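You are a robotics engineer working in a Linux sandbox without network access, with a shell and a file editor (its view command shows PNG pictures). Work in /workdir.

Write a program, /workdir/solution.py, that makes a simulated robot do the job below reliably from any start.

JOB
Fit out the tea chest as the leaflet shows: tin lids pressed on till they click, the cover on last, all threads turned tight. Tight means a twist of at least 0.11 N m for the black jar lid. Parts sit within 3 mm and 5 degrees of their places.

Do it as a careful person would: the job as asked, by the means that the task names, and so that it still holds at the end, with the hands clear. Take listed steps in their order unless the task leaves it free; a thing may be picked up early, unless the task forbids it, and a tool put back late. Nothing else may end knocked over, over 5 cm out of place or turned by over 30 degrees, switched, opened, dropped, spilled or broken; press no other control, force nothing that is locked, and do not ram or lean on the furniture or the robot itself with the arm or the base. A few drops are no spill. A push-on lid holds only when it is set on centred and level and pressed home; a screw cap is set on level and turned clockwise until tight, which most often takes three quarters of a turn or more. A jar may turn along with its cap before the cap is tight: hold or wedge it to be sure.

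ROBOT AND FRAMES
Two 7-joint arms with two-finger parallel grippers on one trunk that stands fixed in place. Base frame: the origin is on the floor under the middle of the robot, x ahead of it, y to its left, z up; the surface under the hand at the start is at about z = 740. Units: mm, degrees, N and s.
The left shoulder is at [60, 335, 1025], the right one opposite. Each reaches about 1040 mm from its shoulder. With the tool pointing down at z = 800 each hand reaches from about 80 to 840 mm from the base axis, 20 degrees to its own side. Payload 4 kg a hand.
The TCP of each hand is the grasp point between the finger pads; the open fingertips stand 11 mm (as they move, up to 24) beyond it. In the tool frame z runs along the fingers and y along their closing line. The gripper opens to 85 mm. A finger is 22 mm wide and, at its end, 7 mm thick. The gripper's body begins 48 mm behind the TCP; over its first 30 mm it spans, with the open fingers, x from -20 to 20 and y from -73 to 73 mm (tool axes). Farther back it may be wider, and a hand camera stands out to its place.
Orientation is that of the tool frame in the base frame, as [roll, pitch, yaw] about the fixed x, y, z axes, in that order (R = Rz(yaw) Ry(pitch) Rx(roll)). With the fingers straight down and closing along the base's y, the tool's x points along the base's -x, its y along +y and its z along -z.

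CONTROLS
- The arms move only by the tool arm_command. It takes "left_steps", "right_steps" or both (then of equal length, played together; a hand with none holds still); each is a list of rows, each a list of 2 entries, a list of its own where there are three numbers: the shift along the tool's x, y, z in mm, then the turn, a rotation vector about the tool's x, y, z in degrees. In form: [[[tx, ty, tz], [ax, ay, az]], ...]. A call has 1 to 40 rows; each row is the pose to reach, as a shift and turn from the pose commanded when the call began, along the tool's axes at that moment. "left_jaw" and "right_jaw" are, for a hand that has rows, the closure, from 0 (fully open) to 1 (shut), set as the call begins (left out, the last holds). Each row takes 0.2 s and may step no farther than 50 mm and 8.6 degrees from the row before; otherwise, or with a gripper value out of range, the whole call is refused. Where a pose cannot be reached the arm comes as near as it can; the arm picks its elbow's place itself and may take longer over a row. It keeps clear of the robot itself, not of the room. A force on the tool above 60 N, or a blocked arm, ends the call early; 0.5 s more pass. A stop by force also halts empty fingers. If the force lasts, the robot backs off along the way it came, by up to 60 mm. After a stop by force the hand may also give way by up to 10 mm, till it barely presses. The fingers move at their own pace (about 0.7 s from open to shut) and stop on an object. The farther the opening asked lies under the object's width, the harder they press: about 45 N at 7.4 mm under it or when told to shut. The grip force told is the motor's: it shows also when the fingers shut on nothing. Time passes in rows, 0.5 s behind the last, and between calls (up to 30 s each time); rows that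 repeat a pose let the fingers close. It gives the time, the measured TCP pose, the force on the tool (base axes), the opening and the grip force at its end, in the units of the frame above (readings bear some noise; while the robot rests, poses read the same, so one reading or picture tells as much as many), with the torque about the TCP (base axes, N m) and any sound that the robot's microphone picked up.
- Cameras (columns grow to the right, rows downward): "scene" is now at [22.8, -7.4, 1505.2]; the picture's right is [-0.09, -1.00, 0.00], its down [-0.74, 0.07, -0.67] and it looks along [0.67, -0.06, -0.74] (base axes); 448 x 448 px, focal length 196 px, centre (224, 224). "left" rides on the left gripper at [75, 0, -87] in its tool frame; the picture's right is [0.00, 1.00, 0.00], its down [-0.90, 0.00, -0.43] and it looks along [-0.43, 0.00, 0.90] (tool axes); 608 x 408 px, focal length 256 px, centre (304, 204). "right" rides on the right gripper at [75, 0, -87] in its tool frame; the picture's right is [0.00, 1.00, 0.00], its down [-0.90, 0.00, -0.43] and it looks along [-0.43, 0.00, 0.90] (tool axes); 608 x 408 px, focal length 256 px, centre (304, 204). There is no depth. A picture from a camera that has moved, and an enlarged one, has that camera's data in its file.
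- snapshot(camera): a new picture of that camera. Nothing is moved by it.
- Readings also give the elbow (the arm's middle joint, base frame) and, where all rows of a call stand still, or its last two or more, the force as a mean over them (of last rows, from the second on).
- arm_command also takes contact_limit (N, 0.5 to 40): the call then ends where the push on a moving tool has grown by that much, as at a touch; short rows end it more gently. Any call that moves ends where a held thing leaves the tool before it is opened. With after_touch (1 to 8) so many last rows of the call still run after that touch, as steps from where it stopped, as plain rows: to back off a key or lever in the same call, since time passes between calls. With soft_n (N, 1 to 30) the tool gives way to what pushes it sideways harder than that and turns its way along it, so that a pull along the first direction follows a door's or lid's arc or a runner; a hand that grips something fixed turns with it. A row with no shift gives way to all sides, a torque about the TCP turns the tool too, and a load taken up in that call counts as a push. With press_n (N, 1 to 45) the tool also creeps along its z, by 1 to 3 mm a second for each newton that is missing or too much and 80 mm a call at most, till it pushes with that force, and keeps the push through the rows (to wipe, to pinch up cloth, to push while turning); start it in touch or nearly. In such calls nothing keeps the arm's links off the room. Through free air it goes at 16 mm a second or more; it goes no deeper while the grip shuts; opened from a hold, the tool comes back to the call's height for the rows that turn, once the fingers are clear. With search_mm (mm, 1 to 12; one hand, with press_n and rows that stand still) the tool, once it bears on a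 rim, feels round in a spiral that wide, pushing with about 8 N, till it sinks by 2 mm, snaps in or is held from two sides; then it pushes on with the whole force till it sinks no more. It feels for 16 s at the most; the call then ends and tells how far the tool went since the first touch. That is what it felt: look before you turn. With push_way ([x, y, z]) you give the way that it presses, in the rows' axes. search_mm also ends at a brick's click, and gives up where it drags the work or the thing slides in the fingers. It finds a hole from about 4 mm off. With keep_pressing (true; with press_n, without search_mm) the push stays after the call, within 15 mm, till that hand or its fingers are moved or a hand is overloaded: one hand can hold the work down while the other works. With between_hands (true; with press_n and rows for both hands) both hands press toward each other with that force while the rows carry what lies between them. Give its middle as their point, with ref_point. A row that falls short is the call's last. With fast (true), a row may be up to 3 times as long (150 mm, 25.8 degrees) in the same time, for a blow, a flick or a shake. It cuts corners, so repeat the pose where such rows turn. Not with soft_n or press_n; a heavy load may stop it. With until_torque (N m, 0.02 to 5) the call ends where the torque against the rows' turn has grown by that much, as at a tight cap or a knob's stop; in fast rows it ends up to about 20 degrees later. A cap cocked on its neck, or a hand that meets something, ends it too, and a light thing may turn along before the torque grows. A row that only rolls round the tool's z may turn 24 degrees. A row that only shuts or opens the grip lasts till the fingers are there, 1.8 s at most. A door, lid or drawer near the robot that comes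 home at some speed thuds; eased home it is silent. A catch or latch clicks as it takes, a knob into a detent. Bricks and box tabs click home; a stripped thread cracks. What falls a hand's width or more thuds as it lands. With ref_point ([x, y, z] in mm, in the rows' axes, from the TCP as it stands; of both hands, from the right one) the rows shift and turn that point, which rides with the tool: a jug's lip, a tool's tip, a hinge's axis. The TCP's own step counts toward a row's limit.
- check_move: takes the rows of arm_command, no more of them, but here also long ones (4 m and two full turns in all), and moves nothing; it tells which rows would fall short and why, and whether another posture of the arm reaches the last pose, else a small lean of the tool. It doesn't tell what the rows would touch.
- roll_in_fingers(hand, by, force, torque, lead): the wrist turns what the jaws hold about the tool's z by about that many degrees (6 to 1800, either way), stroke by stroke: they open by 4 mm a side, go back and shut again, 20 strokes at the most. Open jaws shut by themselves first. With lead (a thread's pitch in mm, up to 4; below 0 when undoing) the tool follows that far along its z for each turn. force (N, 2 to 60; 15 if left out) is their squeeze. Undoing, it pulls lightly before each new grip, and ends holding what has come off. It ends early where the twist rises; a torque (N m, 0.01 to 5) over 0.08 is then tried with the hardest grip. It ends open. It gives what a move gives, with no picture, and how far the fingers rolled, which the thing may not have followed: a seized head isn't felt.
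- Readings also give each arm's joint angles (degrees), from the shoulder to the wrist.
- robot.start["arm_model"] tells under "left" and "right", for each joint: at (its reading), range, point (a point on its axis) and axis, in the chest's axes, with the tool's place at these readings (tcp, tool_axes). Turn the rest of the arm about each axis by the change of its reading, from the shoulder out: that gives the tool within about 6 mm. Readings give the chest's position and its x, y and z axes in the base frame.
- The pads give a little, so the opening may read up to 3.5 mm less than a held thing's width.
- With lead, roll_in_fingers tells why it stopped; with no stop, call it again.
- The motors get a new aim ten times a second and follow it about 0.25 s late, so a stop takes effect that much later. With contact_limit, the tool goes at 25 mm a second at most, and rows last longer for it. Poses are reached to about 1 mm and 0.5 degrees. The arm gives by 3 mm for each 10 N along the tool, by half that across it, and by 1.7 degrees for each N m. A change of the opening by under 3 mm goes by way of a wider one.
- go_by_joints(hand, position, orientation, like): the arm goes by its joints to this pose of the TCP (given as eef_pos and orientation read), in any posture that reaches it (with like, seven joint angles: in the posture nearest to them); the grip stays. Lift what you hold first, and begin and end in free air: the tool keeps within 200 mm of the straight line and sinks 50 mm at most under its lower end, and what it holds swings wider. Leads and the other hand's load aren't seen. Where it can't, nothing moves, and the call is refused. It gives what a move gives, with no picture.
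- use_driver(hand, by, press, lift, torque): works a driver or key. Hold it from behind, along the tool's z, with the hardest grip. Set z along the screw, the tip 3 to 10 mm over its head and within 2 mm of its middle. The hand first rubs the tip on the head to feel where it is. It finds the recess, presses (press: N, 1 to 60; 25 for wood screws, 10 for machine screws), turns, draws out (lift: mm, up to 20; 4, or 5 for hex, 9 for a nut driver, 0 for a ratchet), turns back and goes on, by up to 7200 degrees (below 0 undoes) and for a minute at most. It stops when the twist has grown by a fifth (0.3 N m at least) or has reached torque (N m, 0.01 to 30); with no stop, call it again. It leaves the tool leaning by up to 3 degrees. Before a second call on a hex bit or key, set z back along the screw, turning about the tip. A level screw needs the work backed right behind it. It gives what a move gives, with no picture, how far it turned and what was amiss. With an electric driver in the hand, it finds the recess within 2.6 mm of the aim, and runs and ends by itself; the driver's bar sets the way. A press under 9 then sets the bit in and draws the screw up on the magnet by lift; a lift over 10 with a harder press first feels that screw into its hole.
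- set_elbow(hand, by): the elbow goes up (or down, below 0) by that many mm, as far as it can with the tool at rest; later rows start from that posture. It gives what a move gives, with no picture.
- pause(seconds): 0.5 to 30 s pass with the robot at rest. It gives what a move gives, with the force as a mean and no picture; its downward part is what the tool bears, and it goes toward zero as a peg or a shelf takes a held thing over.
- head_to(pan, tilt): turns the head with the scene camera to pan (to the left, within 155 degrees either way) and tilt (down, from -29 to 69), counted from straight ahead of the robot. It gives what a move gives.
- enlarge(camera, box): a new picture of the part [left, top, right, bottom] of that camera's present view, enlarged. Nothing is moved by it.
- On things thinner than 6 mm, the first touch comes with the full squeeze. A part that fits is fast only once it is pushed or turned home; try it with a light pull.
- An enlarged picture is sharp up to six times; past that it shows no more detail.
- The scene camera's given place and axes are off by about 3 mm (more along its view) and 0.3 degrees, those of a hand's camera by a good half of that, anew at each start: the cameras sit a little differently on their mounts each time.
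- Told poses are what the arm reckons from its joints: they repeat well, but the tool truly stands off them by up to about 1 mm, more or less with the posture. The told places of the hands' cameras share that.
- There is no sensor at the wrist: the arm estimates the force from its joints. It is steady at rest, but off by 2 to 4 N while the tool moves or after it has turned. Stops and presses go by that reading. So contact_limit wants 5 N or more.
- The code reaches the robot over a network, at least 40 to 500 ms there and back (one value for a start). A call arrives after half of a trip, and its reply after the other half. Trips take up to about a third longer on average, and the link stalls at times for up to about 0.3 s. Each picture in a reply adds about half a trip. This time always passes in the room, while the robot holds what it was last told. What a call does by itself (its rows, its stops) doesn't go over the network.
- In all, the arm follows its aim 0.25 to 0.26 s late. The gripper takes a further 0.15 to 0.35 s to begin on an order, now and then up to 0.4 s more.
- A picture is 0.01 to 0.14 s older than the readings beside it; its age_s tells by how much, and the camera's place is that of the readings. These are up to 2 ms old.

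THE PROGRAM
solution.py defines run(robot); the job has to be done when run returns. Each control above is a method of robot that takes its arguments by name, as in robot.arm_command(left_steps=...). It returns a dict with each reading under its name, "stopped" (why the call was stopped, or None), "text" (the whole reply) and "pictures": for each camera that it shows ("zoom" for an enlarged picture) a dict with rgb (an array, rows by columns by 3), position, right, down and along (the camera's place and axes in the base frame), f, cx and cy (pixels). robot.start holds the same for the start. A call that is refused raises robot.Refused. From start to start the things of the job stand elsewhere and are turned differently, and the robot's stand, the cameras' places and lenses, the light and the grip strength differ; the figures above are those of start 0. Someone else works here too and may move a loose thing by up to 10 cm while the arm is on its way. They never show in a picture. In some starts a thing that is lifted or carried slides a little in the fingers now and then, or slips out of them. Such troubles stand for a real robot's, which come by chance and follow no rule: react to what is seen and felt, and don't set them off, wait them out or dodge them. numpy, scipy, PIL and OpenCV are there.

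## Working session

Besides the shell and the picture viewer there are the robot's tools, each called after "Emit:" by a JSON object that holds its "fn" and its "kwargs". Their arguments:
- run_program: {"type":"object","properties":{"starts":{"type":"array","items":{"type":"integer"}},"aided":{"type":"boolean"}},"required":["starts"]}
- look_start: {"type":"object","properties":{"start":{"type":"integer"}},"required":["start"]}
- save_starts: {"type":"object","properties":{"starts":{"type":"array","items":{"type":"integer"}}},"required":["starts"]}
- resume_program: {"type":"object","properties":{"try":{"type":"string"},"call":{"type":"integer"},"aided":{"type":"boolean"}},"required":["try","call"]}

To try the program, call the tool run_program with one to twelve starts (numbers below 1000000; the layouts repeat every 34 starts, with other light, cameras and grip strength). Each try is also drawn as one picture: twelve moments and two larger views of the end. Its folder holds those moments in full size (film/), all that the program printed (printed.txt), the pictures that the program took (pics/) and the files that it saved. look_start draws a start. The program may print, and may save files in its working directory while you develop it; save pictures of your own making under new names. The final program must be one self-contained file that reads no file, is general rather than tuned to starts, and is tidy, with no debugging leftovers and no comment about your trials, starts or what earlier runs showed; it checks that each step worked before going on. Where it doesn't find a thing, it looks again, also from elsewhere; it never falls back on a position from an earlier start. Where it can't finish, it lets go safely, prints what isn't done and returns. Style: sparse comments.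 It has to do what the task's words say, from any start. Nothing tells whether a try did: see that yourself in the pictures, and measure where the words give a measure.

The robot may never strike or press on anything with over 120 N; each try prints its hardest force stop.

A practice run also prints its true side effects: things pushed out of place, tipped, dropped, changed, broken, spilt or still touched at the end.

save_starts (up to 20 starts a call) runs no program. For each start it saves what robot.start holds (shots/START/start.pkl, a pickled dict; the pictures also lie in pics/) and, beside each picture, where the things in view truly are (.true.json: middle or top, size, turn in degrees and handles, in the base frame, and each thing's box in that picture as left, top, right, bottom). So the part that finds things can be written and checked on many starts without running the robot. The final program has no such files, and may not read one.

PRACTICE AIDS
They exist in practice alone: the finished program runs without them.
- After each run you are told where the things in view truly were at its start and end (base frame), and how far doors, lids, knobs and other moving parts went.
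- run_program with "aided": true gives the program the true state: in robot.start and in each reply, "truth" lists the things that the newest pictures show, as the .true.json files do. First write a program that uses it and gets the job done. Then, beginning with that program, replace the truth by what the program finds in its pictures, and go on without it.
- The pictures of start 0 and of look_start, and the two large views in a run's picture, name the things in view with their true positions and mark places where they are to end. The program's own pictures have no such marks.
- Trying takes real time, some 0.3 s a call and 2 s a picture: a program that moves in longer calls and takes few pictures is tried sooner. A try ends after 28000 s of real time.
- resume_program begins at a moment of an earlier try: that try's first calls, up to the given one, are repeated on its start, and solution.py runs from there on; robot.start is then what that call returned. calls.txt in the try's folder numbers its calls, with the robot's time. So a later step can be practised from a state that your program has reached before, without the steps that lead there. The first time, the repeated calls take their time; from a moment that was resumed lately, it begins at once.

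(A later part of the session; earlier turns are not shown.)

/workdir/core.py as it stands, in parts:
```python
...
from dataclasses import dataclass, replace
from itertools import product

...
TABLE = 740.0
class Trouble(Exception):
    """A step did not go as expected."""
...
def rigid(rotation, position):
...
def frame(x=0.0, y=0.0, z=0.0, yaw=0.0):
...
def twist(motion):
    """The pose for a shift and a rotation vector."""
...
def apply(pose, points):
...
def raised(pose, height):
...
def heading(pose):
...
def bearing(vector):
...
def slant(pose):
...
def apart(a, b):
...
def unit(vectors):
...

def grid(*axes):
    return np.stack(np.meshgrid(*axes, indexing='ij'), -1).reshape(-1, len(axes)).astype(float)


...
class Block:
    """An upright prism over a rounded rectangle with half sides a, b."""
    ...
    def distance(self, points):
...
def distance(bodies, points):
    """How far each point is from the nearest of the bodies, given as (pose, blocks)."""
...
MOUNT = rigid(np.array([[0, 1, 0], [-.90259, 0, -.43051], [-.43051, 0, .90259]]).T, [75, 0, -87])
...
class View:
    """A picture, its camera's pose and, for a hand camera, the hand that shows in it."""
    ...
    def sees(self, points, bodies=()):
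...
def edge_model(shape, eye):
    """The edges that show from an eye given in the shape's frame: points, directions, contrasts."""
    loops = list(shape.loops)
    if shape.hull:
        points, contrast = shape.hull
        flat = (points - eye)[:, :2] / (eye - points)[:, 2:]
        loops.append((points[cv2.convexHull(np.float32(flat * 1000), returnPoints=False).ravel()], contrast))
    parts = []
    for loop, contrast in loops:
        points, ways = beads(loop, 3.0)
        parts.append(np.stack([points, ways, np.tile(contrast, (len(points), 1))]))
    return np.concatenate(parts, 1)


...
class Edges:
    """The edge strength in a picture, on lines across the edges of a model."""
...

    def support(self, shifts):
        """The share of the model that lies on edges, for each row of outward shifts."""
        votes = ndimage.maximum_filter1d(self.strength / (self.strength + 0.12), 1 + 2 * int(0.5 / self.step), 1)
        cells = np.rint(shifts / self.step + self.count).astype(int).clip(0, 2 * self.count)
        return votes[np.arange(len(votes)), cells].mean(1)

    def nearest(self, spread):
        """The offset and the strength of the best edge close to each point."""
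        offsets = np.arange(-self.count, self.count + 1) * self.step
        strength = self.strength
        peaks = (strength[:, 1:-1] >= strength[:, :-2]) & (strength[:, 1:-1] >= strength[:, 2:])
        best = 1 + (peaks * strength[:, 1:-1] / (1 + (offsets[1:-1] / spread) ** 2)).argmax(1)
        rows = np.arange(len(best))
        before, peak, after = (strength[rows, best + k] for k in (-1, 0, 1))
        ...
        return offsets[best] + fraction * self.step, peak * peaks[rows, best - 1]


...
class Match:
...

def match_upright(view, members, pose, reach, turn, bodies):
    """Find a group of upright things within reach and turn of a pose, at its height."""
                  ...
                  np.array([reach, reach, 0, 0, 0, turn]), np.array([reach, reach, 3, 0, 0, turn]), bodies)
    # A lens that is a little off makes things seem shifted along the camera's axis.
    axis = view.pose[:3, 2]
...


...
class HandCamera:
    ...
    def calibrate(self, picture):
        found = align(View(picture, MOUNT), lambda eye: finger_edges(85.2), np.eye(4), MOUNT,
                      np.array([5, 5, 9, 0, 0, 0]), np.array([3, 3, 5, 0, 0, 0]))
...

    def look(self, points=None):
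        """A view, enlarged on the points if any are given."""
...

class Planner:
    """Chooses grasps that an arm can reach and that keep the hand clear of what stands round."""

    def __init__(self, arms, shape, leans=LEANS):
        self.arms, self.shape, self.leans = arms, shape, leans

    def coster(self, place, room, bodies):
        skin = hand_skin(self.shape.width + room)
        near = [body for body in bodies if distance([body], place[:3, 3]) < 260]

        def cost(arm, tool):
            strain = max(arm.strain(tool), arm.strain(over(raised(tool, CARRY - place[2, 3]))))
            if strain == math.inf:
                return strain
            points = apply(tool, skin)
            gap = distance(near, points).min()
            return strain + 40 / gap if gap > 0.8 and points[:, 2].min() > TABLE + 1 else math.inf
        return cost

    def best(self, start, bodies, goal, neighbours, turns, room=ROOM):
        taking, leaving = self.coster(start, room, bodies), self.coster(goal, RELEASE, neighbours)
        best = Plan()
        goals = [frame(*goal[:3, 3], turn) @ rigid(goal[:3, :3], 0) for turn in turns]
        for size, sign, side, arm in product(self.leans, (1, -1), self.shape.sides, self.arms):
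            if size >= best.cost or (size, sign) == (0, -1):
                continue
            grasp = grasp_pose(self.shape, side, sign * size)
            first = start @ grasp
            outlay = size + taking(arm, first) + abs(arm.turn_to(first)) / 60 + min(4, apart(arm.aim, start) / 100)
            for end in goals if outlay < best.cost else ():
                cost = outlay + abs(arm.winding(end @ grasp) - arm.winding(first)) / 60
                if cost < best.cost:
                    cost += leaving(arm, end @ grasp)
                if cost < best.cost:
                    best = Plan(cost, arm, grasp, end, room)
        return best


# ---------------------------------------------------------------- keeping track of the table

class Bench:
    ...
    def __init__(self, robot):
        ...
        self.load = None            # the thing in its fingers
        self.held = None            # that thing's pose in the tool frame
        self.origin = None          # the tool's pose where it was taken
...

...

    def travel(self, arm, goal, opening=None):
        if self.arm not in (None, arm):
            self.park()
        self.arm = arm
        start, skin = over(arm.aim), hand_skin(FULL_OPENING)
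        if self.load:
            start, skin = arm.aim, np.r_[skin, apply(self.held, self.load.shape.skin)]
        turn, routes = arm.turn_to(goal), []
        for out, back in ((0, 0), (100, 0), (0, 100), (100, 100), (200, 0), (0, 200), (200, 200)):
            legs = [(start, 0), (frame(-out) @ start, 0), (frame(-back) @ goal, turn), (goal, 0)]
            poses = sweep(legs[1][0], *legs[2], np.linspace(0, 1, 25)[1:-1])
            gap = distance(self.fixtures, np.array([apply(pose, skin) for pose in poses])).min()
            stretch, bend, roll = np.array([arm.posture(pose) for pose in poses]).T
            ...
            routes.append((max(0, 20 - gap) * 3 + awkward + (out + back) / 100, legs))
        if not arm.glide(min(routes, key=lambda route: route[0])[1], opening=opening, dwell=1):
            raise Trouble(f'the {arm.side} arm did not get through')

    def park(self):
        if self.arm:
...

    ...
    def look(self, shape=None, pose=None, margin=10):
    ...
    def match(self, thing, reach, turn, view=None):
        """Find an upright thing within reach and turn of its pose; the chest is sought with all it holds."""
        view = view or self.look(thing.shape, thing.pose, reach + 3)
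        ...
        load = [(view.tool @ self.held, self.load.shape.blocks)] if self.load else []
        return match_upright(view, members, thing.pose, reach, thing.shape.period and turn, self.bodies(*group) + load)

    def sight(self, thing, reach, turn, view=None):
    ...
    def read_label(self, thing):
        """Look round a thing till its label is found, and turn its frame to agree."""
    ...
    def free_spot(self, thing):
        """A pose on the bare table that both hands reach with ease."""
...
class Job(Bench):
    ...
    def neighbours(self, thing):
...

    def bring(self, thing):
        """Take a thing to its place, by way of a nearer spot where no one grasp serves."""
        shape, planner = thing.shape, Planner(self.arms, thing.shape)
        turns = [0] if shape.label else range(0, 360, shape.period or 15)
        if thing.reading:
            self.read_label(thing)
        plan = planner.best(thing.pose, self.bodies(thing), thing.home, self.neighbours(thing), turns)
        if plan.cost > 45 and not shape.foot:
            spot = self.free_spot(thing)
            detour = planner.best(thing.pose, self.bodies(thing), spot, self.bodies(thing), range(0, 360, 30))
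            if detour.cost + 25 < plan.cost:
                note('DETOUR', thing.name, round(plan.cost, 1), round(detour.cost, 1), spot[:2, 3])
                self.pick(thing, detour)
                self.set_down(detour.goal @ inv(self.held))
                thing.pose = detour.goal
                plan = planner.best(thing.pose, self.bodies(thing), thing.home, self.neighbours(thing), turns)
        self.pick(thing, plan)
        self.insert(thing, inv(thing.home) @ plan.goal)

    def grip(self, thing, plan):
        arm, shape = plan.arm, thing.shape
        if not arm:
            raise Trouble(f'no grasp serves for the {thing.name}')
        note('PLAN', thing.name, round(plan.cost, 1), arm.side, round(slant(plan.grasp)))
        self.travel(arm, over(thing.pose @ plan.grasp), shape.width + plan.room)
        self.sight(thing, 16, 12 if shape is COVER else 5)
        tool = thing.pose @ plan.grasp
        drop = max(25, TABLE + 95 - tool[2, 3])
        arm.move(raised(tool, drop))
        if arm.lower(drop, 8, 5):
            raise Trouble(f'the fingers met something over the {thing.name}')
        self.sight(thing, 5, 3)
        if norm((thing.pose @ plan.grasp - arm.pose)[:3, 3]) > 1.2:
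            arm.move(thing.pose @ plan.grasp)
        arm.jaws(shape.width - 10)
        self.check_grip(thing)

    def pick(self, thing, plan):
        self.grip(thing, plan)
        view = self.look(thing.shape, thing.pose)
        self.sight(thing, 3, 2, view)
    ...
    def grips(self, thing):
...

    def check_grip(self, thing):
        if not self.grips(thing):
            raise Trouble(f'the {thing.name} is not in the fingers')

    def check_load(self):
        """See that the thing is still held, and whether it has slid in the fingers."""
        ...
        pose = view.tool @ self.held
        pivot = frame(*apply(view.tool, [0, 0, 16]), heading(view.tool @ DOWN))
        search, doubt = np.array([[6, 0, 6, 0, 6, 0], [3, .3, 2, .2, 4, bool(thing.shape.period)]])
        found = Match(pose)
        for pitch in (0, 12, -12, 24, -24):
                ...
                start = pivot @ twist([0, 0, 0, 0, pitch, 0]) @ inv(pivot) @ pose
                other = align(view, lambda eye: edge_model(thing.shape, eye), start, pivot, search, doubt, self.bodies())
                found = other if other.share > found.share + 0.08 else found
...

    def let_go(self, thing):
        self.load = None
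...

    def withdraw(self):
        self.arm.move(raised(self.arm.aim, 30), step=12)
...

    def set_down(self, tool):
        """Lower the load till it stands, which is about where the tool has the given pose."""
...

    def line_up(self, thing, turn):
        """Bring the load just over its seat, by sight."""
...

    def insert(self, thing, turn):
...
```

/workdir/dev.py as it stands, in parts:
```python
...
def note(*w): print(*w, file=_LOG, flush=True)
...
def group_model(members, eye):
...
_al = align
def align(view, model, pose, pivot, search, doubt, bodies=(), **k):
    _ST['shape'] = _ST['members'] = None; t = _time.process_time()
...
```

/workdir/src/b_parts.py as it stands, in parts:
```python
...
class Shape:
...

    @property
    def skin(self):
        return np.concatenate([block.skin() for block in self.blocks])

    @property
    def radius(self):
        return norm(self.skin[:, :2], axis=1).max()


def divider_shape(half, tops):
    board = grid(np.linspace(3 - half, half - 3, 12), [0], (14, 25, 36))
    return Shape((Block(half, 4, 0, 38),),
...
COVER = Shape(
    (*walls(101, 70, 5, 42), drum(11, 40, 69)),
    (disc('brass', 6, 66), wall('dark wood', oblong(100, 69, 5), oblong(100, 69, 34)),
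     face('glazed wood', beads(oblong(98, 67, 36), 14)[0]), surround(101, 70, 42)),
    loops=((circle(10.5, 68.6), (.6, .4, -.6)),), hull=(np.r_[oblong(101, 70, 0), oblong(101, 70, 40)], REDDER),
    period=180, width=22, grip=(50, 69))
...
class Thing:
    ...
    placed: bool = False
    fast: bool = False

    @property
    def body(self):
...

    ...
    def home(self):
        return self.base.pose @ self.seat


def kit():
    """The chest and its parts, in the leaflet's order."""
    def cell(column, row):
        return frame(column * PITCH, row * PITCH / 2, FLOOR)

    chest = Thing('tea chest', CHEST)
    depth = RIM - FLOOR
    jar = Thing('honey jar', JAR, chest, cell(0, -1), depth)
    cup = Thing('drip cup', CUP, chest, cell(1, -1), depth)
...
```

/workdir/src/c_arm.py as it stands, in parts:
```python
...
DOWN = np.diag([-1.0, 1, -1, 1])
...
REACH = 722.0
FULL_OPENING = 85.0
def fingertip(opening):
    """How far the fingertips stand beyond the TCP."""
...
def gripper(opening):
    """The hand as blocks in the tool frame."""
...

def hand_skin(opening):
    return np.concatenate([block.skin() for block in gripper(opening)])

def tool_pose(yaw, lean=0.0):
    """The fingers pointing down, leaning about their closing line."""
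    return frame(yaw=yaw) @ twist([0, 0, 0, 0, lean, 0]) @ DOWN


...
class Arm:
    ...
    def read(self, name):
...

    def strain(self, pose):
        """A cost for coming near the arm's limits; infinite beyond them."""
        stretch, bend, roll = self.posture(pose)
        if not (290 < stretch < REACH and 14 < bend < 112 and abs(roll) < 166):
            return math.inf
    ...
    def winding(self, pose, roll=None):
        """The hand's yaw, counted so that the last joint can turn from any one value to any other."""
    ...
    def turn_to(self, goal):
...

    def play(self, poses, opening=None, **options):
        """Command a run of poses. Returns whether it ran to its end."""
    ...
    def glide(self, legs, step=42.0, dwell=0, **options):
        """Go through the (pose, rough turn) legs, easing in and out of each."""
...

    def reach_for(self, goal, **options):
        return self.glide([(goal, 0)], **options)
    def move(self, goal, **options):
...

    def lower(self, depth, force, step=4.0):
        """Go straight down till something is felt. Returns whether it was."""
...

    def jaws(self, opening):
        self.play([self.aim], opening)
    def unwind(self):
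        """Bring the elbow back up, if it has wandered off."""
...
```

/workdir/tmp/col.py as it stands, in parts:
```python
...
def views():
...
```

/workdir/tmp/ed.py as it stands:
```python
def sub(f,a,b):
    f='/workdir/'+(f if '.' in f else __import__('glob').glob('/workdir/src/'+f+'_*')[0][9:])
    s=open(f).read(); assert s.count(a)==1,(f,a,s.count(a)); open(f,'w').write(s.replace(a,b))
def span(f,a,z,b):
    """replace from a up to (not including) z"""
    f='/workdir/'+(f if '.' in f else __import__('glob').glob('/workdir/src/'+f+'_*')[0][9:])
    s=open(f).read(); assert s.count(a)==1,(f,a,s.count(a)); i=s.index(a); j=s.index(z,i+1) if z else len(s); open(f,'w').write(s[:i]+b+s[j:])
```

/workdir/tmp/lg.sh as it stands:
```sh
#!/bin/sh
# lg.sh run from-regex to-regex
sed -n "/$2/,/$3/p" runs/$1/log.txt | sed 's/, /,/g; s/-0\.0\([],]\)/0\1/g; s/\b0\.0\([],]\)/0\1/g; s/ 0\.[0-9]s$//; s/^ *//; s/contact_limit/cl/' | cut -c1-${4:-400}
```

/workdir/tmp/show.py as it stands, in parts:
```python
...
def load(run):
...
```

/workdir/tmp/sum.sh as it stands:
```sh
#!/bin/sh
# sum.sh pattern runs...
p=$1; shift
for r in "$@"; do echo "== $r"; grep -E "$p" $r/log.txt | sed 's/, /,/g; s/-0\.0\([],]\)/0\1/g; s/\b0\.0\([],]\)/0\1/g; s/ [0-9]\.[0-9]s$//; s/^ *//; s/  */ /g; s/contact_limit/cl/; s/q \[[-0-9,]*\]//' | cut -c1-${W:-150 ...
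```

```bash
cd /workdir; tmp/lg.sh 016_start15 'PLAN blue lid' 'RESULT blue lid' 150 | head -14; echo; grep -n -E "PLAN red tin|TROUBLE|red tin HELD" runs/016_start19/log.txt | cut -c1-160; W=100 tmp/sum.sh 'LOWERED.*divider' runs/016_* | tr '\n' ' ' | sed 's/LOWERED//g; s/ divider//g; s/==/\n/g'
```

```text
PLAN blue lid 10.3 right 0
#305 t648.0 r  18 {'jaw': 0.24} [733.3,-364.1,864.5] F [1.7,-0.9,0.2] w 64.7 0.0 q [-10,39,9,79,44]
fit123 p124 blue lid d [1.75,-0.23,-0.67,0,0,0] at [734.1,-364.5,739.3] -0.0 share 0.98 n 84 
#307 t650.3 r  4  [734.5,-363.8,835.1] F [2.2,-2.1,2.2] w 64.7 0.1 q [-10,42,9,75,44]
#308 t654.6 r  17 {'cl': 8} [733.9,-364.3,763.5] F [-0.1,-1.0,-1.7] w 64.7 0.1 q [-9,46,9,67,43]
fit124 p125 blue lid d [-0.17,0.5,-0.56,0,0,0] at [734.1,-363.7,739.4] -0.0 share 0.98 n 84 
#310 t657.0 r  1 {'jaw': 0.52} [734.0,-364.3,763.8] F [-0.3,-0.7,-1.0] w 50.4 30.6 q [-9,46,9,67,43]
fit125 p126 blue lid d [0.15,-0.38,-0.25,0,0,0] at [734.5,-363.9,739.8] -0.0 share 0.88 n 84 
#312 t660.1 r  8  [734.7,-363.8,853.1] F [-1.4,-0.6,-2.8] w 48.4 1.4 q [-10,41,8,77,44] heard: thud
TROUBLE the blue lid is not in the fingers
#313 t661.6 r  1 {'jaw': 0.31} [734.7,-363.8,852.4] F [-0.6,-0.6,-3.4] w 58.8 0.1 q [-10,41,8,77,44]
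#314 t663.2 r  4  [734.7,-364.2,864.7] F [1.1,-0.9,-1.7] w 58.8 0.0 q [-10,40,8,79,44]
#315 t667.8 r  15 {'jaw': 0.0} [480.4,-530.6,1080.1] F [-0.4,-0.7,-0.4] w 84.8 0.0 q [-5,73,2,85,43]
FOUND [ 732. -364.] 0 0.87

307:PLAN red tin 28.1 right 0
316:    fit96 p100 red tin HELD d [0.04, -0.0, -0.1, 0.01, 0.02, -0.0] at [512.5, 60.7, 828.6] 177.5 share 0.95 n 186  0.1s
317:TROUBLE the red tin has slid too far
336:PLAN red tin 31.3 right 0
346:    fit101 p112 red tin HELD d [0.13, 0.01, -0.3, 0.02, 0.02, 0.0] at [513.8, 59.7, 828.0] 177.5 share 0.92 n 186  0.1s
347:TROUBLE the red tin has slid too far
366:PLAN red tin 31.3 right 0
373:TROUBLE the red tin was not found
392:PLAN red tin 27.5 right 0
401:    fit109 p138 red tin HELD d [0.11, -0.0, -0.25, 0.02, 0.07, -0.0] at [451.3, 26.4, 828.8] 175.0 share 0.93 n 186  0.1s
403:    fit110 p139 red tin HELD d [-0.01, -0.02, -0.14, -0.03, 0.03, -0.0] at [683.9, -12.7, 827.2] -90.6 share 0.91 n 186  0.1s

 runs/016_start1  long [ 0.4 -0.7 0.4 -0.1 0.2 -0.3]  left short [-0.1 0.2 18.7 0.3 -0.4 0.1]  right short [ 0.3 -0.5 17.3 -0.2 -0.2 0.1] 
 runs/016_start14  long [-0.1 0.6 0.6 0. -0.1 0.3]  left short [ 0.5 -0. 18.5 -0.1 -0.2 0.1]  right short [ 0.3 -0.2 17.9 0. -0.1 0.2] 
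 runs/016_start15  long [-0.2 -0. 0.5 -0.1 -0.1 0.3]  left short [-0.2 0. 19.2 -0. 0. -0. ]  right short [-0.7 0.3 20.1 0.1 -0.1 -0.1] 
 runs/016_start16  long [-0.2 -0. 0.3 0.1 0.4 0. ]  left short [-0.3 0. 20.3 0.1 -0.1 -0.3]  right short [ 0.1 -0.2 19.2 0.1 -0.2 0.1] 
 runs/016_start17 
 runs/016_start18  long [-0.3 -0.3 -0. -0.2 -0.1 0.1]  left short [-0.3 -0.2 17.7 -0.1 0.1 -0.1]  right short [-0.2 0.2 17.4 0.1 0.1 -0.1] 
 runs/016_start19  long [-0.5 -0.3 -0.1 -0.1 0.1 0.4]  left short [-0.1 -0. 19.5 0. -0. 0.2]  right short [ 0.6 -0.1 19. 0.3 0.1 -0. ] 
 runs/016_start34  long [0.4 0.4 3.4 0.1 0.1 0. ]  long [ 0.3 0.3 2. 0. 0. -0.1]  left short [-0. -0.3 19.6 -0.2 0.2 -0.1]  right short [-0.1 -0.3 19.4 0. 0.1 -0.1] 
 runs/016_start6  long [ 0. -0. 0.2 -0. 0.1 0.2]  left short [ 0.7 0.3 11.8 -0.3 -0.7 -0.1]  right short [-0.3 0. 20.1 -0.3 0.1 -0.3] 
 runs/016_start8  long [-0.2 -0.4 0.3 0.2 -0.1 0. ]  left short [ 0.3 -0.2 17.6 -0.1 -0.3 0.2]  right short [ 0. 0. 17.6 -0.3 0.2 -0. ] 
```

```bash
cd /workdir; cp -r src tmp/src_v1; cat > src/f_plan.py <<'E'
# ---------------------------------------------------------------- planning

CRUISE = TABLE + 125        # of an empty hand's TCP
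CARRY = TABLE + 88          # of a carried thing's underside
MEETING = (500, 0, TABLE + 230)
LEANS = (0, 5, -5, 10, -10, 15, -15, 20, -20, 25, -25, 30, -30, 35, -35, 40, -40, 46, -46, 52, -52)
ROOM, RELEASE = 14, 6       # how much wider than a part the fingers go to take it and to leave it


@dataclass(eq=False)
class Grasp:
    pose: np.ndarray            # of the tool in the part's frame
    width: float
    cost: float = 0


@dataclass
class Plan:
    cost: float = math.inf
    arm: Arm = None
    grasp: Grasp = None
    goal: np.ndarray = None     # where the part is to be left
    room: float = ROOM


def grasps(shape, leans=LEANS):
    """The ways to take a part by its top."""
    low, high = shape.grip
    for angle, side in product(leans, shape.sides):
        beyond = ((high - low) / 2 - 9 * math.sin(math.radians(abs(angle)))) / math.cos(math.radians(angle))
        pose = frame(z=(low + high) / 2) @ tool_pose(side, angle) @ frame(z=beyond - fingertip(shape.width))
        yield Grasp(pose, shape.width)


def pinches(shape):
    """The ways to take a fallen part from any side: across its body or across its ends."""
    body = shape.blocks[0]
    spans = [(frame(z=body.high / 2, yaw=side), 2 * body.b, 0) for side in shape.sides]
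    spans += [(twist([0, 0, shape.height / 2, angle, 0, 0]), shape.height, 10) for angle in (90, -90)]
    shifts = (-48, 48) if body.a > 60 else (0,)
    for (span, width, cost), x, angle, beyond in product(spans, shifts, range(0, 360, 15), (10, 5, 2)):
        if width + ROOM < FULL_OPENING:
            pose = frame(x) @ span @ tool_pose(0, angle) @ frame(z=beyond - fingertip(width))
            yield Grasp(pose, width, cost + 10 - beyond)


def over(tool):
    return raised(tool, max(0, CRUISE - tool[2, 3]))


def aside(tool, way):
    """The pose shifted level toward its camera's side."""
    return frame(*way * unit(tool[:2, 0])) @ tool


def hazard(arm, tool, width, room, bodies, slack=0):
    """A cost for taking or leaving a part with the tool in a pose; infinite where it cannot be done."""
    strain = max(arm.strain(tool, slack), arm.strain(over(raised(tool, CARRY - TABLE)), slack + 6))
    if strain == math.inf or apply(tool, hand_skin(width))[:, 2].min() < TABLE + 1:
        return math.inf
    near = [body for body in bodies if apart(body[0], tool) < 360 or len(body) > 2]
    gap = distance(near, apply(tool, hand_skin(width + room))).min()
    return strain + 40 / gap if gap > 0.8 else math.inf
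E
grep -n "slant\|LEANS\|shape.width\|\.width" src/*.py | grep -v f_plan | cut -c1-150
```

```text
src/a_geom.py:72:def slant(pose):
src/g_bench.py:141:        for arm, yaw, size, sign in product(self.arms, worths, LEANS, (1, -1)):
src/h_job.py:47:        note('PLAN', thing.name, round(plan.cost, 1), arm.side, round(slant(plan.grasp)))
src/h_job.py:48:        self.travel(arm, over(thing.pose @ plan.grasp), shape.width + plan.room)
src/h_job.py:58:        arm.jaws(shape.width - 10)
src/h_job.py:75:        return -8 < self.arm.opening - thing.shape.width < 3 and self.arm.read('finger_force') > 5
src/h_job.py:104:        self.arm.jaws(thing.shape.width + RELEASE)
src/h_job.py:166:        opening = min(20, thing.shape.width - 8)
src/h_job.py:168:        tool = raised(tool, 11 * math.sin(math.radians(slant(tool))))
src/h_job.py:197:        arm.jaws(CAP.width - 10)
```

```bash
cd /workdir/tmp; cat > e.py <<'E'
from ed import *
span('f','def hazard(','','''class Planner:
    """Chooses grasps that an arm can reach and that keep the hand clear of what stands round."""

    def __init__(self, arms, shape, options=None):
        self.arms, self.shape, self.options = arms, shape, list(options or grasps(shape))

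    def coster(self, place, room, bodies, slack=0):
        near = [body for body in bodies if distance([body], place[:3, 3]) < 260]
        rise = CARRY - self.shape.underside(place)

        def cost(arm, tool, width):
            strain = max(arm.strain(tool, slack), arm.strain(over(raised(tool, rise)), slack))
            if strain == math.inf or apply(tool, hand_skin(width))[:, 2].min() < TABLE + 1:
                return math.inf
            gap = distance(near, apply(tool, hand_skin(width + room))).min()
            return strain + 40 / gap if gap > 0.8 else math.inf
        return cost

    def ranked(self, *places):
        """The grasps that don't lean too far at any of the places, with their costs, the cheapest first."""
        leans = [(max(lean(place @ grasp.pose) for place in places), grasp) for grasp in self.options]
        return sorted(((angle + grasp.cost, grasp) for angle, grasp in leans if angle < 56), key=lambda pair: pair[0])

    def best(self, start, bodies, goal, neighbours, turns, room=ROOM):
        taking, leaving = self.coster(start, room, bodies), self.coster(goal, RELEASE, neighbours)
        best = Plan()
        for (price, grasp), arm in product(self.ranked(start, goal), self.arms):
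            if price >= best.cost:
                break
            first = start @ grasp.pose
            price += taking(arm, first, grasp.width) + arm.effort(first)
            for end in (goal @ frame(yaw=turn) for turn in turns if price < best.cost):
                cost = price + abs(arm.winding(end @ grasp.pose) - arm.winding(first)) / 60
                if cost < best.cost:
                    cost += leaving(arm, end @ grasp.pose, grasp.width)
                if cost < best.cost:
                    best = Plan(cost, arm, grasp, end, room)
        return best

    def relay(self, start, bodies):
        """Plans for one hand to take a fallen part and hold it out, and for the other to take it by its top."""
        taking = self.coster(start, ROOM, bodies)
        firsts = [Plan(price + taking(arm, start @ grasp.pose, grasp.width), arm, grasp)
                  for (price, grasp), arm in product(self.ranked(start), self.arms)]
        for first in sorted((plan for plan in firsts if plan.cost < math.inf), key=lambda plan: plan.cost):
            second = min(self.meetings(first), key=lambda plan: plan.cost, default=Plan())
            if second.cost < math.inf:
                return first, second
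        return Plan(), Plan()

    def meetings(self, first):
        taker = next(arm for arm in self.arms if arm is not first.arm)
        hand = [(first.grasp.pose, gripper(first.grasp.width + ROOM))]
        tools = [frame(*MEETING) @ tool_pose(*angles) for angles in grid(range(0, 360, 30), range(-90, 91, 45))]
        tools = [tool for tool in tools if taker.offer(tool) < math.inf]
        for grasp in grasps(self.shape, (0, 25, -25)):
            gap = distance(hand, apply(grasp.pose, hand_skin(grasp.width + ROOM))).min()
            for tool in tools if gap > 5 else ():
                place = tool @ inv(grasp.pose)
                cost = lean(grasp.pose) + 150 / gap + taker.offer(tool) + first.arm.offer(place @ first.grasp.pose)
                yield Plan(cost, taker, grasp, place)


''')
sub('a','''def slant(pose):
    return math.degrees(math.acos(min(1.0, abs(pose[2, 2]))))''','''def tilt(pose):
    return math.degrees(math.atan2(norm(pose[:2, 2]), pose[2, 2]))''')
sub('a','from itertools import product','from functools import cached_property, lru_cache\nfrom itertools import product')
sub('b','''    @property
    def skin(self):
        return np.concatenate([block.skin() for block in self.blocks])
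''','''    @cached_property
    def skin(self):
        return np.concatenate([block.skin() for block in self.blocks])

    @property
    def height(self):
        return self.skin[:, 2].max()
''')
sub('b','''        return norm(self.skin[:, :2], axis=1).max()
''','''        return norm(self.skin[:, :2], axis=1).max()

    def underside(self, pose):
        return apply(pose, self.skin)[:, 2].min()
''')
sub('c','def hand_skin(','@lru_cache\ndef hand_skin(')
sub('c','''def tool_pose(yaw, lean=0.0):
    """The fingers pointing down, leaning about their closing line."""
    return frame(yaw=yaw) @ twist([0, 0, 0, 0, lean, 0]) @ DOWN
''','''def tool_pose(yaw, pitch=0.0):
    """The fingers pointing down, leaning about their closing line."""
    return frame(yaw=yaw) @ twist([0, 0, 0, 0, pitch, 0]) @ DOWN


def lean(tool):
    return 180 - tilt(tool)
''')
sub('c','def strain(self, pose):','def strain(self, pose, slack=0):')
sub('c','''        if not (290 < stretch < REACH and 14 < bend < 112 and abs(roll) < 166):''','''        if max(290 - stretch, stretch - REACH, 14 - bend, bend - 112, abs(roll) - 166) > slack:''')
sub('c','''    def play(self''','''    def effort(self, goal):
        return abs(self.turn_to(goal)) / 60 + min(4, apart(self.aim, goal) / 100)

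    def offer(self, pose):
        """A cost for meeting the other hand in a pose, coming from the arm's own side."""
        if lean(pose) > 100 or self.sign * pose[1, 2] > 0.05:
            return math.inf
        return max(self.strain(pose), self.strain(pose @ frame(z=-80))) + lean(pose) / 10 + 10 * abs(pose[0, 2])

    def play(self''')
sub('g','''        for arm, yaw, size, sign in product(self.arms, worths, LEANS, (1, -1)):
            pose = aside(place @ tool_pose(yaw, sign * size), 35 + thing.shape.radius / 2)
            cost = arm.strain(pose) + size / 2 + abs(arm.turn_to(pose)) / 60 + min(4, apart(arm.aim, place) / 100)
''','''        for arm, yaw, pitch in product(self.arms, worths, LEANS):
            pose = aside(place @ tool_pose(yaw, pitch), 35 + thing.shape.radius / 2)
            cost = arm.strain(pose) + abs(pitch) / 2 + arm.effort(pose)
''')
E
python3 e.py; cat show.py held.py; python3 --version
```

```text
"""show.py run fitno... : draws the fits (start red, result green)"""
import sys,pickle,glob,json; sys.path.insert(0,'/workdir')
from core import *
def load(run):
    d=pickle.load(open(f'/workdir/runs/{run}/dev.pkl','rb'))
    files=sorted((f for f in glob.glob(f'/workdir/runs/{run}/pics/*.png') if not f.split('/')[-1].startswith('000_')),key=lambda f:int(f.split('/')[-1].split('_')[0]))
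    d['files']=files[-len(d['pics']):]; return d
lb=lambda B:[(p,[Block(**b) for b in bs]) for p,bs in B]
def picture(d,i): return dict(d['pics'][i],rgb=cv2.imread(d['files'][i])[...,::-1])
def view(d,f):
    v=View(picture(d,f['idx']),f['cam']); v.tool=f['tool']; v.hand=lb(f['hand']); return v
_c,_p=kit(); SH={t.name:t.shape for t in (_c,*_p)}
def members(f): return [(p,SH[n] if h else replace(SH[n],hull=())) for p,n,h in f.get('members') or [(np.eye(4),f['name'],1)]]
def draw(v,shape,poses,bodies,text=''):
    im=np.ascontiguousarray((255*(v.rgb/max(120,np.percentile(v.rgb,99.5))).clip(0,1)**.75).astype(np.uint8))
    for pose,col in poses:
        P=apply(pose,group_model(shape if isinstance(shape,list) else [(np.eye(4),shape)],apply(inv(pose),v.eye))[0])
        for p in v.project(P[v.sees(P,bodies)]): cv2.circle(im,tuple(int(x) for x in np.rint(p*8)),8,col,-1,cv2.LINE_AA,3)
    cv2.putText(im,text,(4,16),0,.55,(255,255,0),1); return im
def sheet(ims,cols=3,scale=1):
    ims=[cv2.resize(i,(608,408)) for i in ims]; cols=min(cols,len(ims))
    while len(ims)%cols: ims.append(ims[0]*0)
    im=np.vstack([np.hstack(ims[i:i+cols]) for i in range(0,len(ims),cols)])
    cv2.imwrite('/workdir/tmp/m.png',cv2.resize(im,None,fx=scale,fy=scale,interpolation=cv2.INTER_AREA)[...,::-1])
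if __name__=='__main__':
    ims=[]
    for a in sys.argv[1:]:
        if 'start' in a: d=load(a); continue
        f=d['fits'][int(a)]; ims.append(draw(view(d,f),members(f),[(f['pose'],(255,0,0)),(f['out'],(0,255,0))],lb(f['bodies']),f"{a} {f['name']} {f['share']:.2f}"))
    sheet(ims,3,1 if len(ims)<3 else .8)
import sys; sys.path.insert(0,'/workdir/tmp')
from show import *
np.set_printoptions(suppress=True)
H={'tin':lambda n:(np.r_[circle(24.9,0.3),circle(25,49)],HUES[n.split()[0]]),
   'cup':lambda n:(np.r_[circle(24.9,0.3),circle(24.8,49.8)],ANY),
   'strainer':lambda n:(np.r_[circle(19.7,0.3),circle(24.3,45)],ANY)}
d=load(sys.argv[1]); ims=[]
for a in sys.argv[2:]:
    f=d['fits'][int(a)]; v=view(d,f); n=f['name']
    sh=replace(SH[n],hull=H[n.split()[-1]](n))
    m=align(v,lambda e:edge_model(sh,e),f['pose'],f['pivot'],np.array([6,0,6,0,10,0]),np.array([3,.3,2,.2,5,0]))
    print(a,n,untwist(inv(f['pivot'])@m.pose@inv(f['pose'])@f['pivot']).round(2),m.share,m.count)
    ims.append(draw(v,sh,[(f['pose'],(255,0,0)),(m.pose,(0,255,0))],[],a))
sheet(ims,3,.8)
Python 3.13.15
```

```bash
cd /workdir/tmp; cat > e.py <<'E'
from ed import *
sub('b','''    fast: bool = False
''','''    fast: bool = False
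    dropped: np.ndarray = None  # where it left the fingers, till it is found again
''')
sub('b','''        return self.base.pose @ self.seat
''','''        return self.base.pose @ self.seat

    @property
    def ideal(self):
        """Its home if its base, too, stood just right."""
        return self.base.ideal @ self.seat if self.base else self.pose

    @property
    def stands(self):
        return tilt(self.pose) < 1 and self.pose[2, 3] < TABLE + self.shape.foot + 1
''')
sub('c','''    def lower(self''','''    def settle(self, goal):
        """A short move that also makes up for how far the arm is off its last aim."""
        self.aim = frame(*(self.pose - self.aim)[:2, 3]) @ self.aim
        self.move(goal, dwell=1)

    def lower(self''')
sub('g','''        self.held = None ''','''        self.width = 0              # of what the fingers hold
        self.held = None ''')
sub('g','''thing.shape.period and turn, self.bodies(*group) + load)''','''turn, self.bodies(*group) + load)''')
sub('g','''        return match_upright(''','''        turn *= bool(thing.shape.period or 1 < tilt(thing.pose) < 179)
        return match_level(''')
sub('g','Find an upright thing within','Find a thing within')
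span('d','def match_upright','    # A lens','''def match_level(view, members, pose, reach, turn, bodies):
    """Find a group of things within reach and turn of a pose, at its height and tilt."""
    found = align([view], lambda eye: group_model(members, eye), pose, frame(*pose[:3, 3], heading(pose)),
                  np.array([reach, reach, 0, 0, 0, turn]), np.array([reach, reach, 3, 0, 0, turn]), bodies)
''')
sub('d','found = align(View(picture, MOUNT),','found = align([View(picture, MOUNT)],')
sub('d','''        flat = (points - eye)[:, :2] / (eye - points)[:, 2:]
''','''        rays = (points - eye) @ facing(eye - points.mean(0))
        flat = rays[:, :2] / -rays[:, 2:]
''')
sub('a','''def grid(''','''def facing(direction):
    """A rotation that turns z along a direction."""
    return Rotation.from_euler('yz', [math.acos(unit(direction)[2]), math.radians(bearing(direction))]).as_matrix()


def grid(''')
span('d','def align(','def match_level','''def align(views, model, pose, pivot, search, doubt, bodies=()):
    """Move a model onto the edges in some views.

    The motions are those of the pivot frame: search gives the range to be tried
    for each of the six, doubt how far each may plausibly be off.
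    """
    def place(motion):
        return pivot @ twist(motion) @ inv(pivot) @ pose

    def in_sight(at):
        models = {view: model(apply(inv(at), view.eye)) for view in views}
        models = {view: parts[:, view.sees(apply(at, parts[0]), bodies)] for view, parts in models.items()}
        return {view: parts for view, parts in models.items() if parts.shape[1] >= 12}

    def edges(at, models, reach):
        return [Edges(view, apply(at, points), ways @ at[:3, :3].T, contrasts, reach)
                for view, (points, ways, contrasts) in models.items()]

    models = in_sight(pose)
    if not models:
        return Match(pose)
    slopes = np.concatenate([lines.slopes(pivot) for lines in edges(pose, models, 1)])
    spans = abs(slopes).max(0) * search
    trials = grid(*(np.linspace(-r, r, 1 + 2 * math.ceil(span)) for r, span in zip(search, spans)))
    wide = edges(pose, models, (abs(slopes) @ search).max() + 1)
    votes = np.mean([lines.support(pivot, trials) for lines in wide], 0)
    motion = trials[np.argmax(votes - 0.01 * norm(trials / np.maximum(search, 1), axis=1))]

    models = in_sight(place(motion))
    if not models:
        return Match(pose)
    stiffness = np.diag(1 / np.maximum(doubt, 1e-3) ** 2)
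    grain = max(1.0, wide[0].step / 0.3)
    for spread in grain * np.array([1.0, 0.6, 0.4, 0.3]):
        near = edges(place(motion), models, 2.5 * spread)
        offsets, strength = np.concatenate([lines.nearest(2 * spread) for lines in near], 1)
        slopes, change = np.concatenate([lines.slopes(pivot) for lines in near]), np.zeros(6)
        for _ in range(4):
            misfit = offsets - slopes @ change
            weights = 6 * strength / (strength + 0.12) / (1 + (misfit / (0.6 * spread)) ** 2) ** 2
            change = np.linalg.solve(slopes.T * weights @ slopes + stiffness,
                                     slopes.T * weights @ offsets - stiffness @ motion)
        motion = motion + change
    hits = (abs(offsets - slopes @ change) < 0.5 * grain) & (strength > 0.05)
    return Match(place(motion), hits.mean(), len(hits))


''')
span('d','    def support(','    def nearest','''    def support(self, pivot, motions):
        """The share of the model that lies on edges after each of the motions."""
        votes = ndimage.maximum_filter1d(self.strength / (self.strength + 0.12), 1 + 2 * int(0.5 / self.step), 1)
        slopes, shares = self.slopes(pivot), []
        for batch in np.array_split(motions, 1 + len(motions) // 4000):
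            cells = np.rint(batch @ slopes.T / self.step + self.count).astype(int).clip(0, 2 * self.count)
            shares.append(votes[np.arange(len(votes)), cells].mean(1))
        return np.concatenate(shares)

''')
span('h','    def bring(','    def check_grip','''    def bring(self, thing):
        """Take a thing to its place, by way of a nearer spot where no one grasp serves."""
        shape, planner = thing.shape, Planner(self.arms, thing.shape)
        turns = [0] if shape.label else range(0, 360, shape.period or 15)
        if not thing.stands:
            self.stand_up(thing)
        if thing.reading:
            self.read_label(thing)
        plan = planner.best(thing.pose, self.bodies(thing), thing.home, self.neighbours(thing), turns)
        if plan.cost > (200 if shape.foot else 45):
            detour = self.plan_aside(thing, planner)
            if detour.cost + 25 < plan.cost:
                note('DETOUR', thing.name, round(plan.cost, 1), round(detour.cost, 1), detour.goal[:2, 3])
                self.pick(thing, detour)
                self.set_down(detour.goal)
                plan = planner.best(thing.pose, self.bodies(thing), thing.home, self.neighbours(thing), turns)
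        self.pick(thing, plan)
        self.insert(thing, inv(thing.home) @ plan.goal)

    def plan_aside(self, thing, planner):
        bodies = self.bodies(thing) + self.rack
        return planner.best(thing.pose, self.bodies(thing), self.free_spot(thing), bodies, range(0, 360, 30))

    def stand_up(self, thing):
        """Stand a fallen thing on a free spot, from hand to hand if one alone cannot turn it so far."""
        shape = thing.shape
        planner = Planner(self.arms, shape, [*grasps(shape), *pinches(shape)])
        plan = self.plan_aside(thing, planner)
        first, second = planner.relay(thing.pose, self.bodies(thing))
        note('STANDUP', thing.name, round(plan.cost, 1), round(first.cost, 1), round(second.cost, 1))
        if plan.cost < first.cost + 70:
            self.pick(thing, plan)
        else:
            self.pick(thing, first)
            self.hand_over(thing, second)
            plan = self.plan_aside(thing, Planner([self.arm], shape, [second.grasp]))
            if not plan.arm:
                raise Trouble(f'there is no room for the {thing.name}')
        self.set_down(plan.goal)

    def hand_over(self, thing, plan):
        giver, taker, tool = self.arm, plan.arm, plan.goal @ plan.grasp.pose
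        giver.move(raised(giver.aim, 60), step=15)
        self.travel(giver, plan.goal @ inv(self.held))
        self.check_load()
        thing.pose = giver.pose @ self.held
        tool = thing.pose @ plan.grasp.pose
        try:
            taker.go(self.route(taker, tool @ frame(z=-80)), plan.grasp.width + ROOM)
            taker.move(tool, step=5, contact_limit=10)
            taker.jaws(plan.grasp.width - 10)
            if not taker.holds(plan.grasp.width):
                raise Trouble(f'the {thing.name} did not go from hand to hand')
            self.arm, self.held, self.width = taker, inv(plan.grasp.pose), plan.grasp.width
            self.origin = rigid(frame(yaw=heading(taker.rest @ self.held))[:3, :3], self.free_spot(thing)[:3, 3])
        finally:
            idle = giver if self.arm is taker else taker
            idle.jaws(idle.opening + ROOM)
            idle.reach_for(idle.aim @ frame(z=-70), step=15)
            idle.go(self.route(idle, idle.rest), FULL_OPENING)
            idle.unwind()
        self.check_load()

    def grip(self, thing, plan):
        if not plan.arm:
            raise Trouble(f'no grasp serves for the {thing.name}')
        arm, grasp, self.width = plan.arm, plan.grasp.pose, plan.grasp.width
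        note('PLAN', thing.name, round(plan.cost, 1), arm.side, round(lean(thing.pose @ grasp)))
        self.travel(arm, over(raised(thing.pose @ grasp, 45)), self.width + plan.room)
        self.sight(thing, 16, 12 if thing.shape is COVER else 5)
        tool = thing.pose @ grasp
        drop = max(25, TABLE + 95 - tool[2, 3])
        arm.move(raised(tool, drop))
        if arm.lower(drop, 8, 5):
            raise Trouble(f'the fingers met something over the {thing.name}')
        self.sight(thing, 5, 3)
        if norm((thing.pose @ grasp - arm.pose)[:3, 3]) > 1.2:
            arm.settle(thing.pose @ grasp)
        arm.jaws(self.width - 10)
        self.check_grip(thing)
        view = self.look(thing.shape, thing.pose)
        self.sight(thing, 3, 2 if thing.stands else 6, view)
        return view

    def pick(self, thing, plan):
        view = self.grip(thing, plan)
        self.load, self.held, self.origin = thing, inv(view.tool) @ thing.pose, thing.pose
        if thing.shape.foot and thing.stands:
            self.rack.append((thing.pose, [Block(60, 25, -thing.shape.foot, 8)]))
        self.lift()
        self.check_load()

    def lift(self):
        rise = CARRY - self.load.shape.underside(self.arm.aim @ self.held)
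        self.arm.move(raised(self.arm.aim, max(0, rise)), step=15)

''')
sub('h','''        if not self.grips(thing):''','''        if not self.arm.holds(self.width):''')
sub('c','''    def jaws(self''','''    def holds(self, width):
        return -8 < self.opening - width < 3 and self.read('finger_force') > 5

    def jaws(self''')
sub('c','''    def reach_for(''','''    def go(self, legs, opening):
        if not self.glide(legs, opening=opening, dwell=1):
            raise Trouble(f'the {self.side} arm did not get through')

    def reach_for(''')
span('g','    def travel(','        turn, routes','''    def travel(self, arm, goal, opening=None):
        if self.arm not in (None, arm):
            self.park()
        self.arm = arm
        arm.go(self.route(arm, goal), opening)

    def route(self, arm, goal):
        """The legs of a way to a pose that is clear of the fixtures and of the arm's limits."""
        start, skin = over(arm.aim), hand_skin(FULL_OPENING)
        if self.load and arm is self.arm:
            start, skin = arm.aim, np.r_[skin, apply(self.held, self.load.shape.skin)]
''')
span('g','        if not arm.glide(min(','    def park','''        return min(routes, key=lambda route: route[0])[1]

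''')
span('h','        pivot = frame(*apply','        found = Match','''        pivot = view.tool @ frame(z=16)
        search, doubt = np.array([[6, 0, 6, 0, 6, 0], [3, .3, 2, .2, 4, .5]])
''')
sub('h','other = align(view, lambda','other = align([view], lambda')
span('h','    def let_go','    def withdraw','''    def let_go(self):
        self.load = None
        self.arm.jaws(self.width + RELEASE)
        self.withdraw()

''')
span('h','    def set_down','    def line_up','''    def set_down(self, place):
        """Lower the load till it rests, which is about where it has the given pose."""
        arm, thing = self.arm, self.load
        self.travel(arm, raised(place, CARRY - TABLE) @ inv(self.held))
        self.check_load()
        arm.move(raised(place, 70) @ inv(self.held))
        arm.lower(78, 7)
        self.check_grip(thing)
        thing.pose = place
        self.let_go()

''')
E
python3 e.py; grep -c . ../runs/016_start6/printed.txt; cat ../runs/016_start6/printed.txt | head; tail -3 ../runs/016_start6/calls.txt
```

```text
0
399 708.8 s arm_command
400 708.9 s enlarge
401 713.8 s arm_command
```

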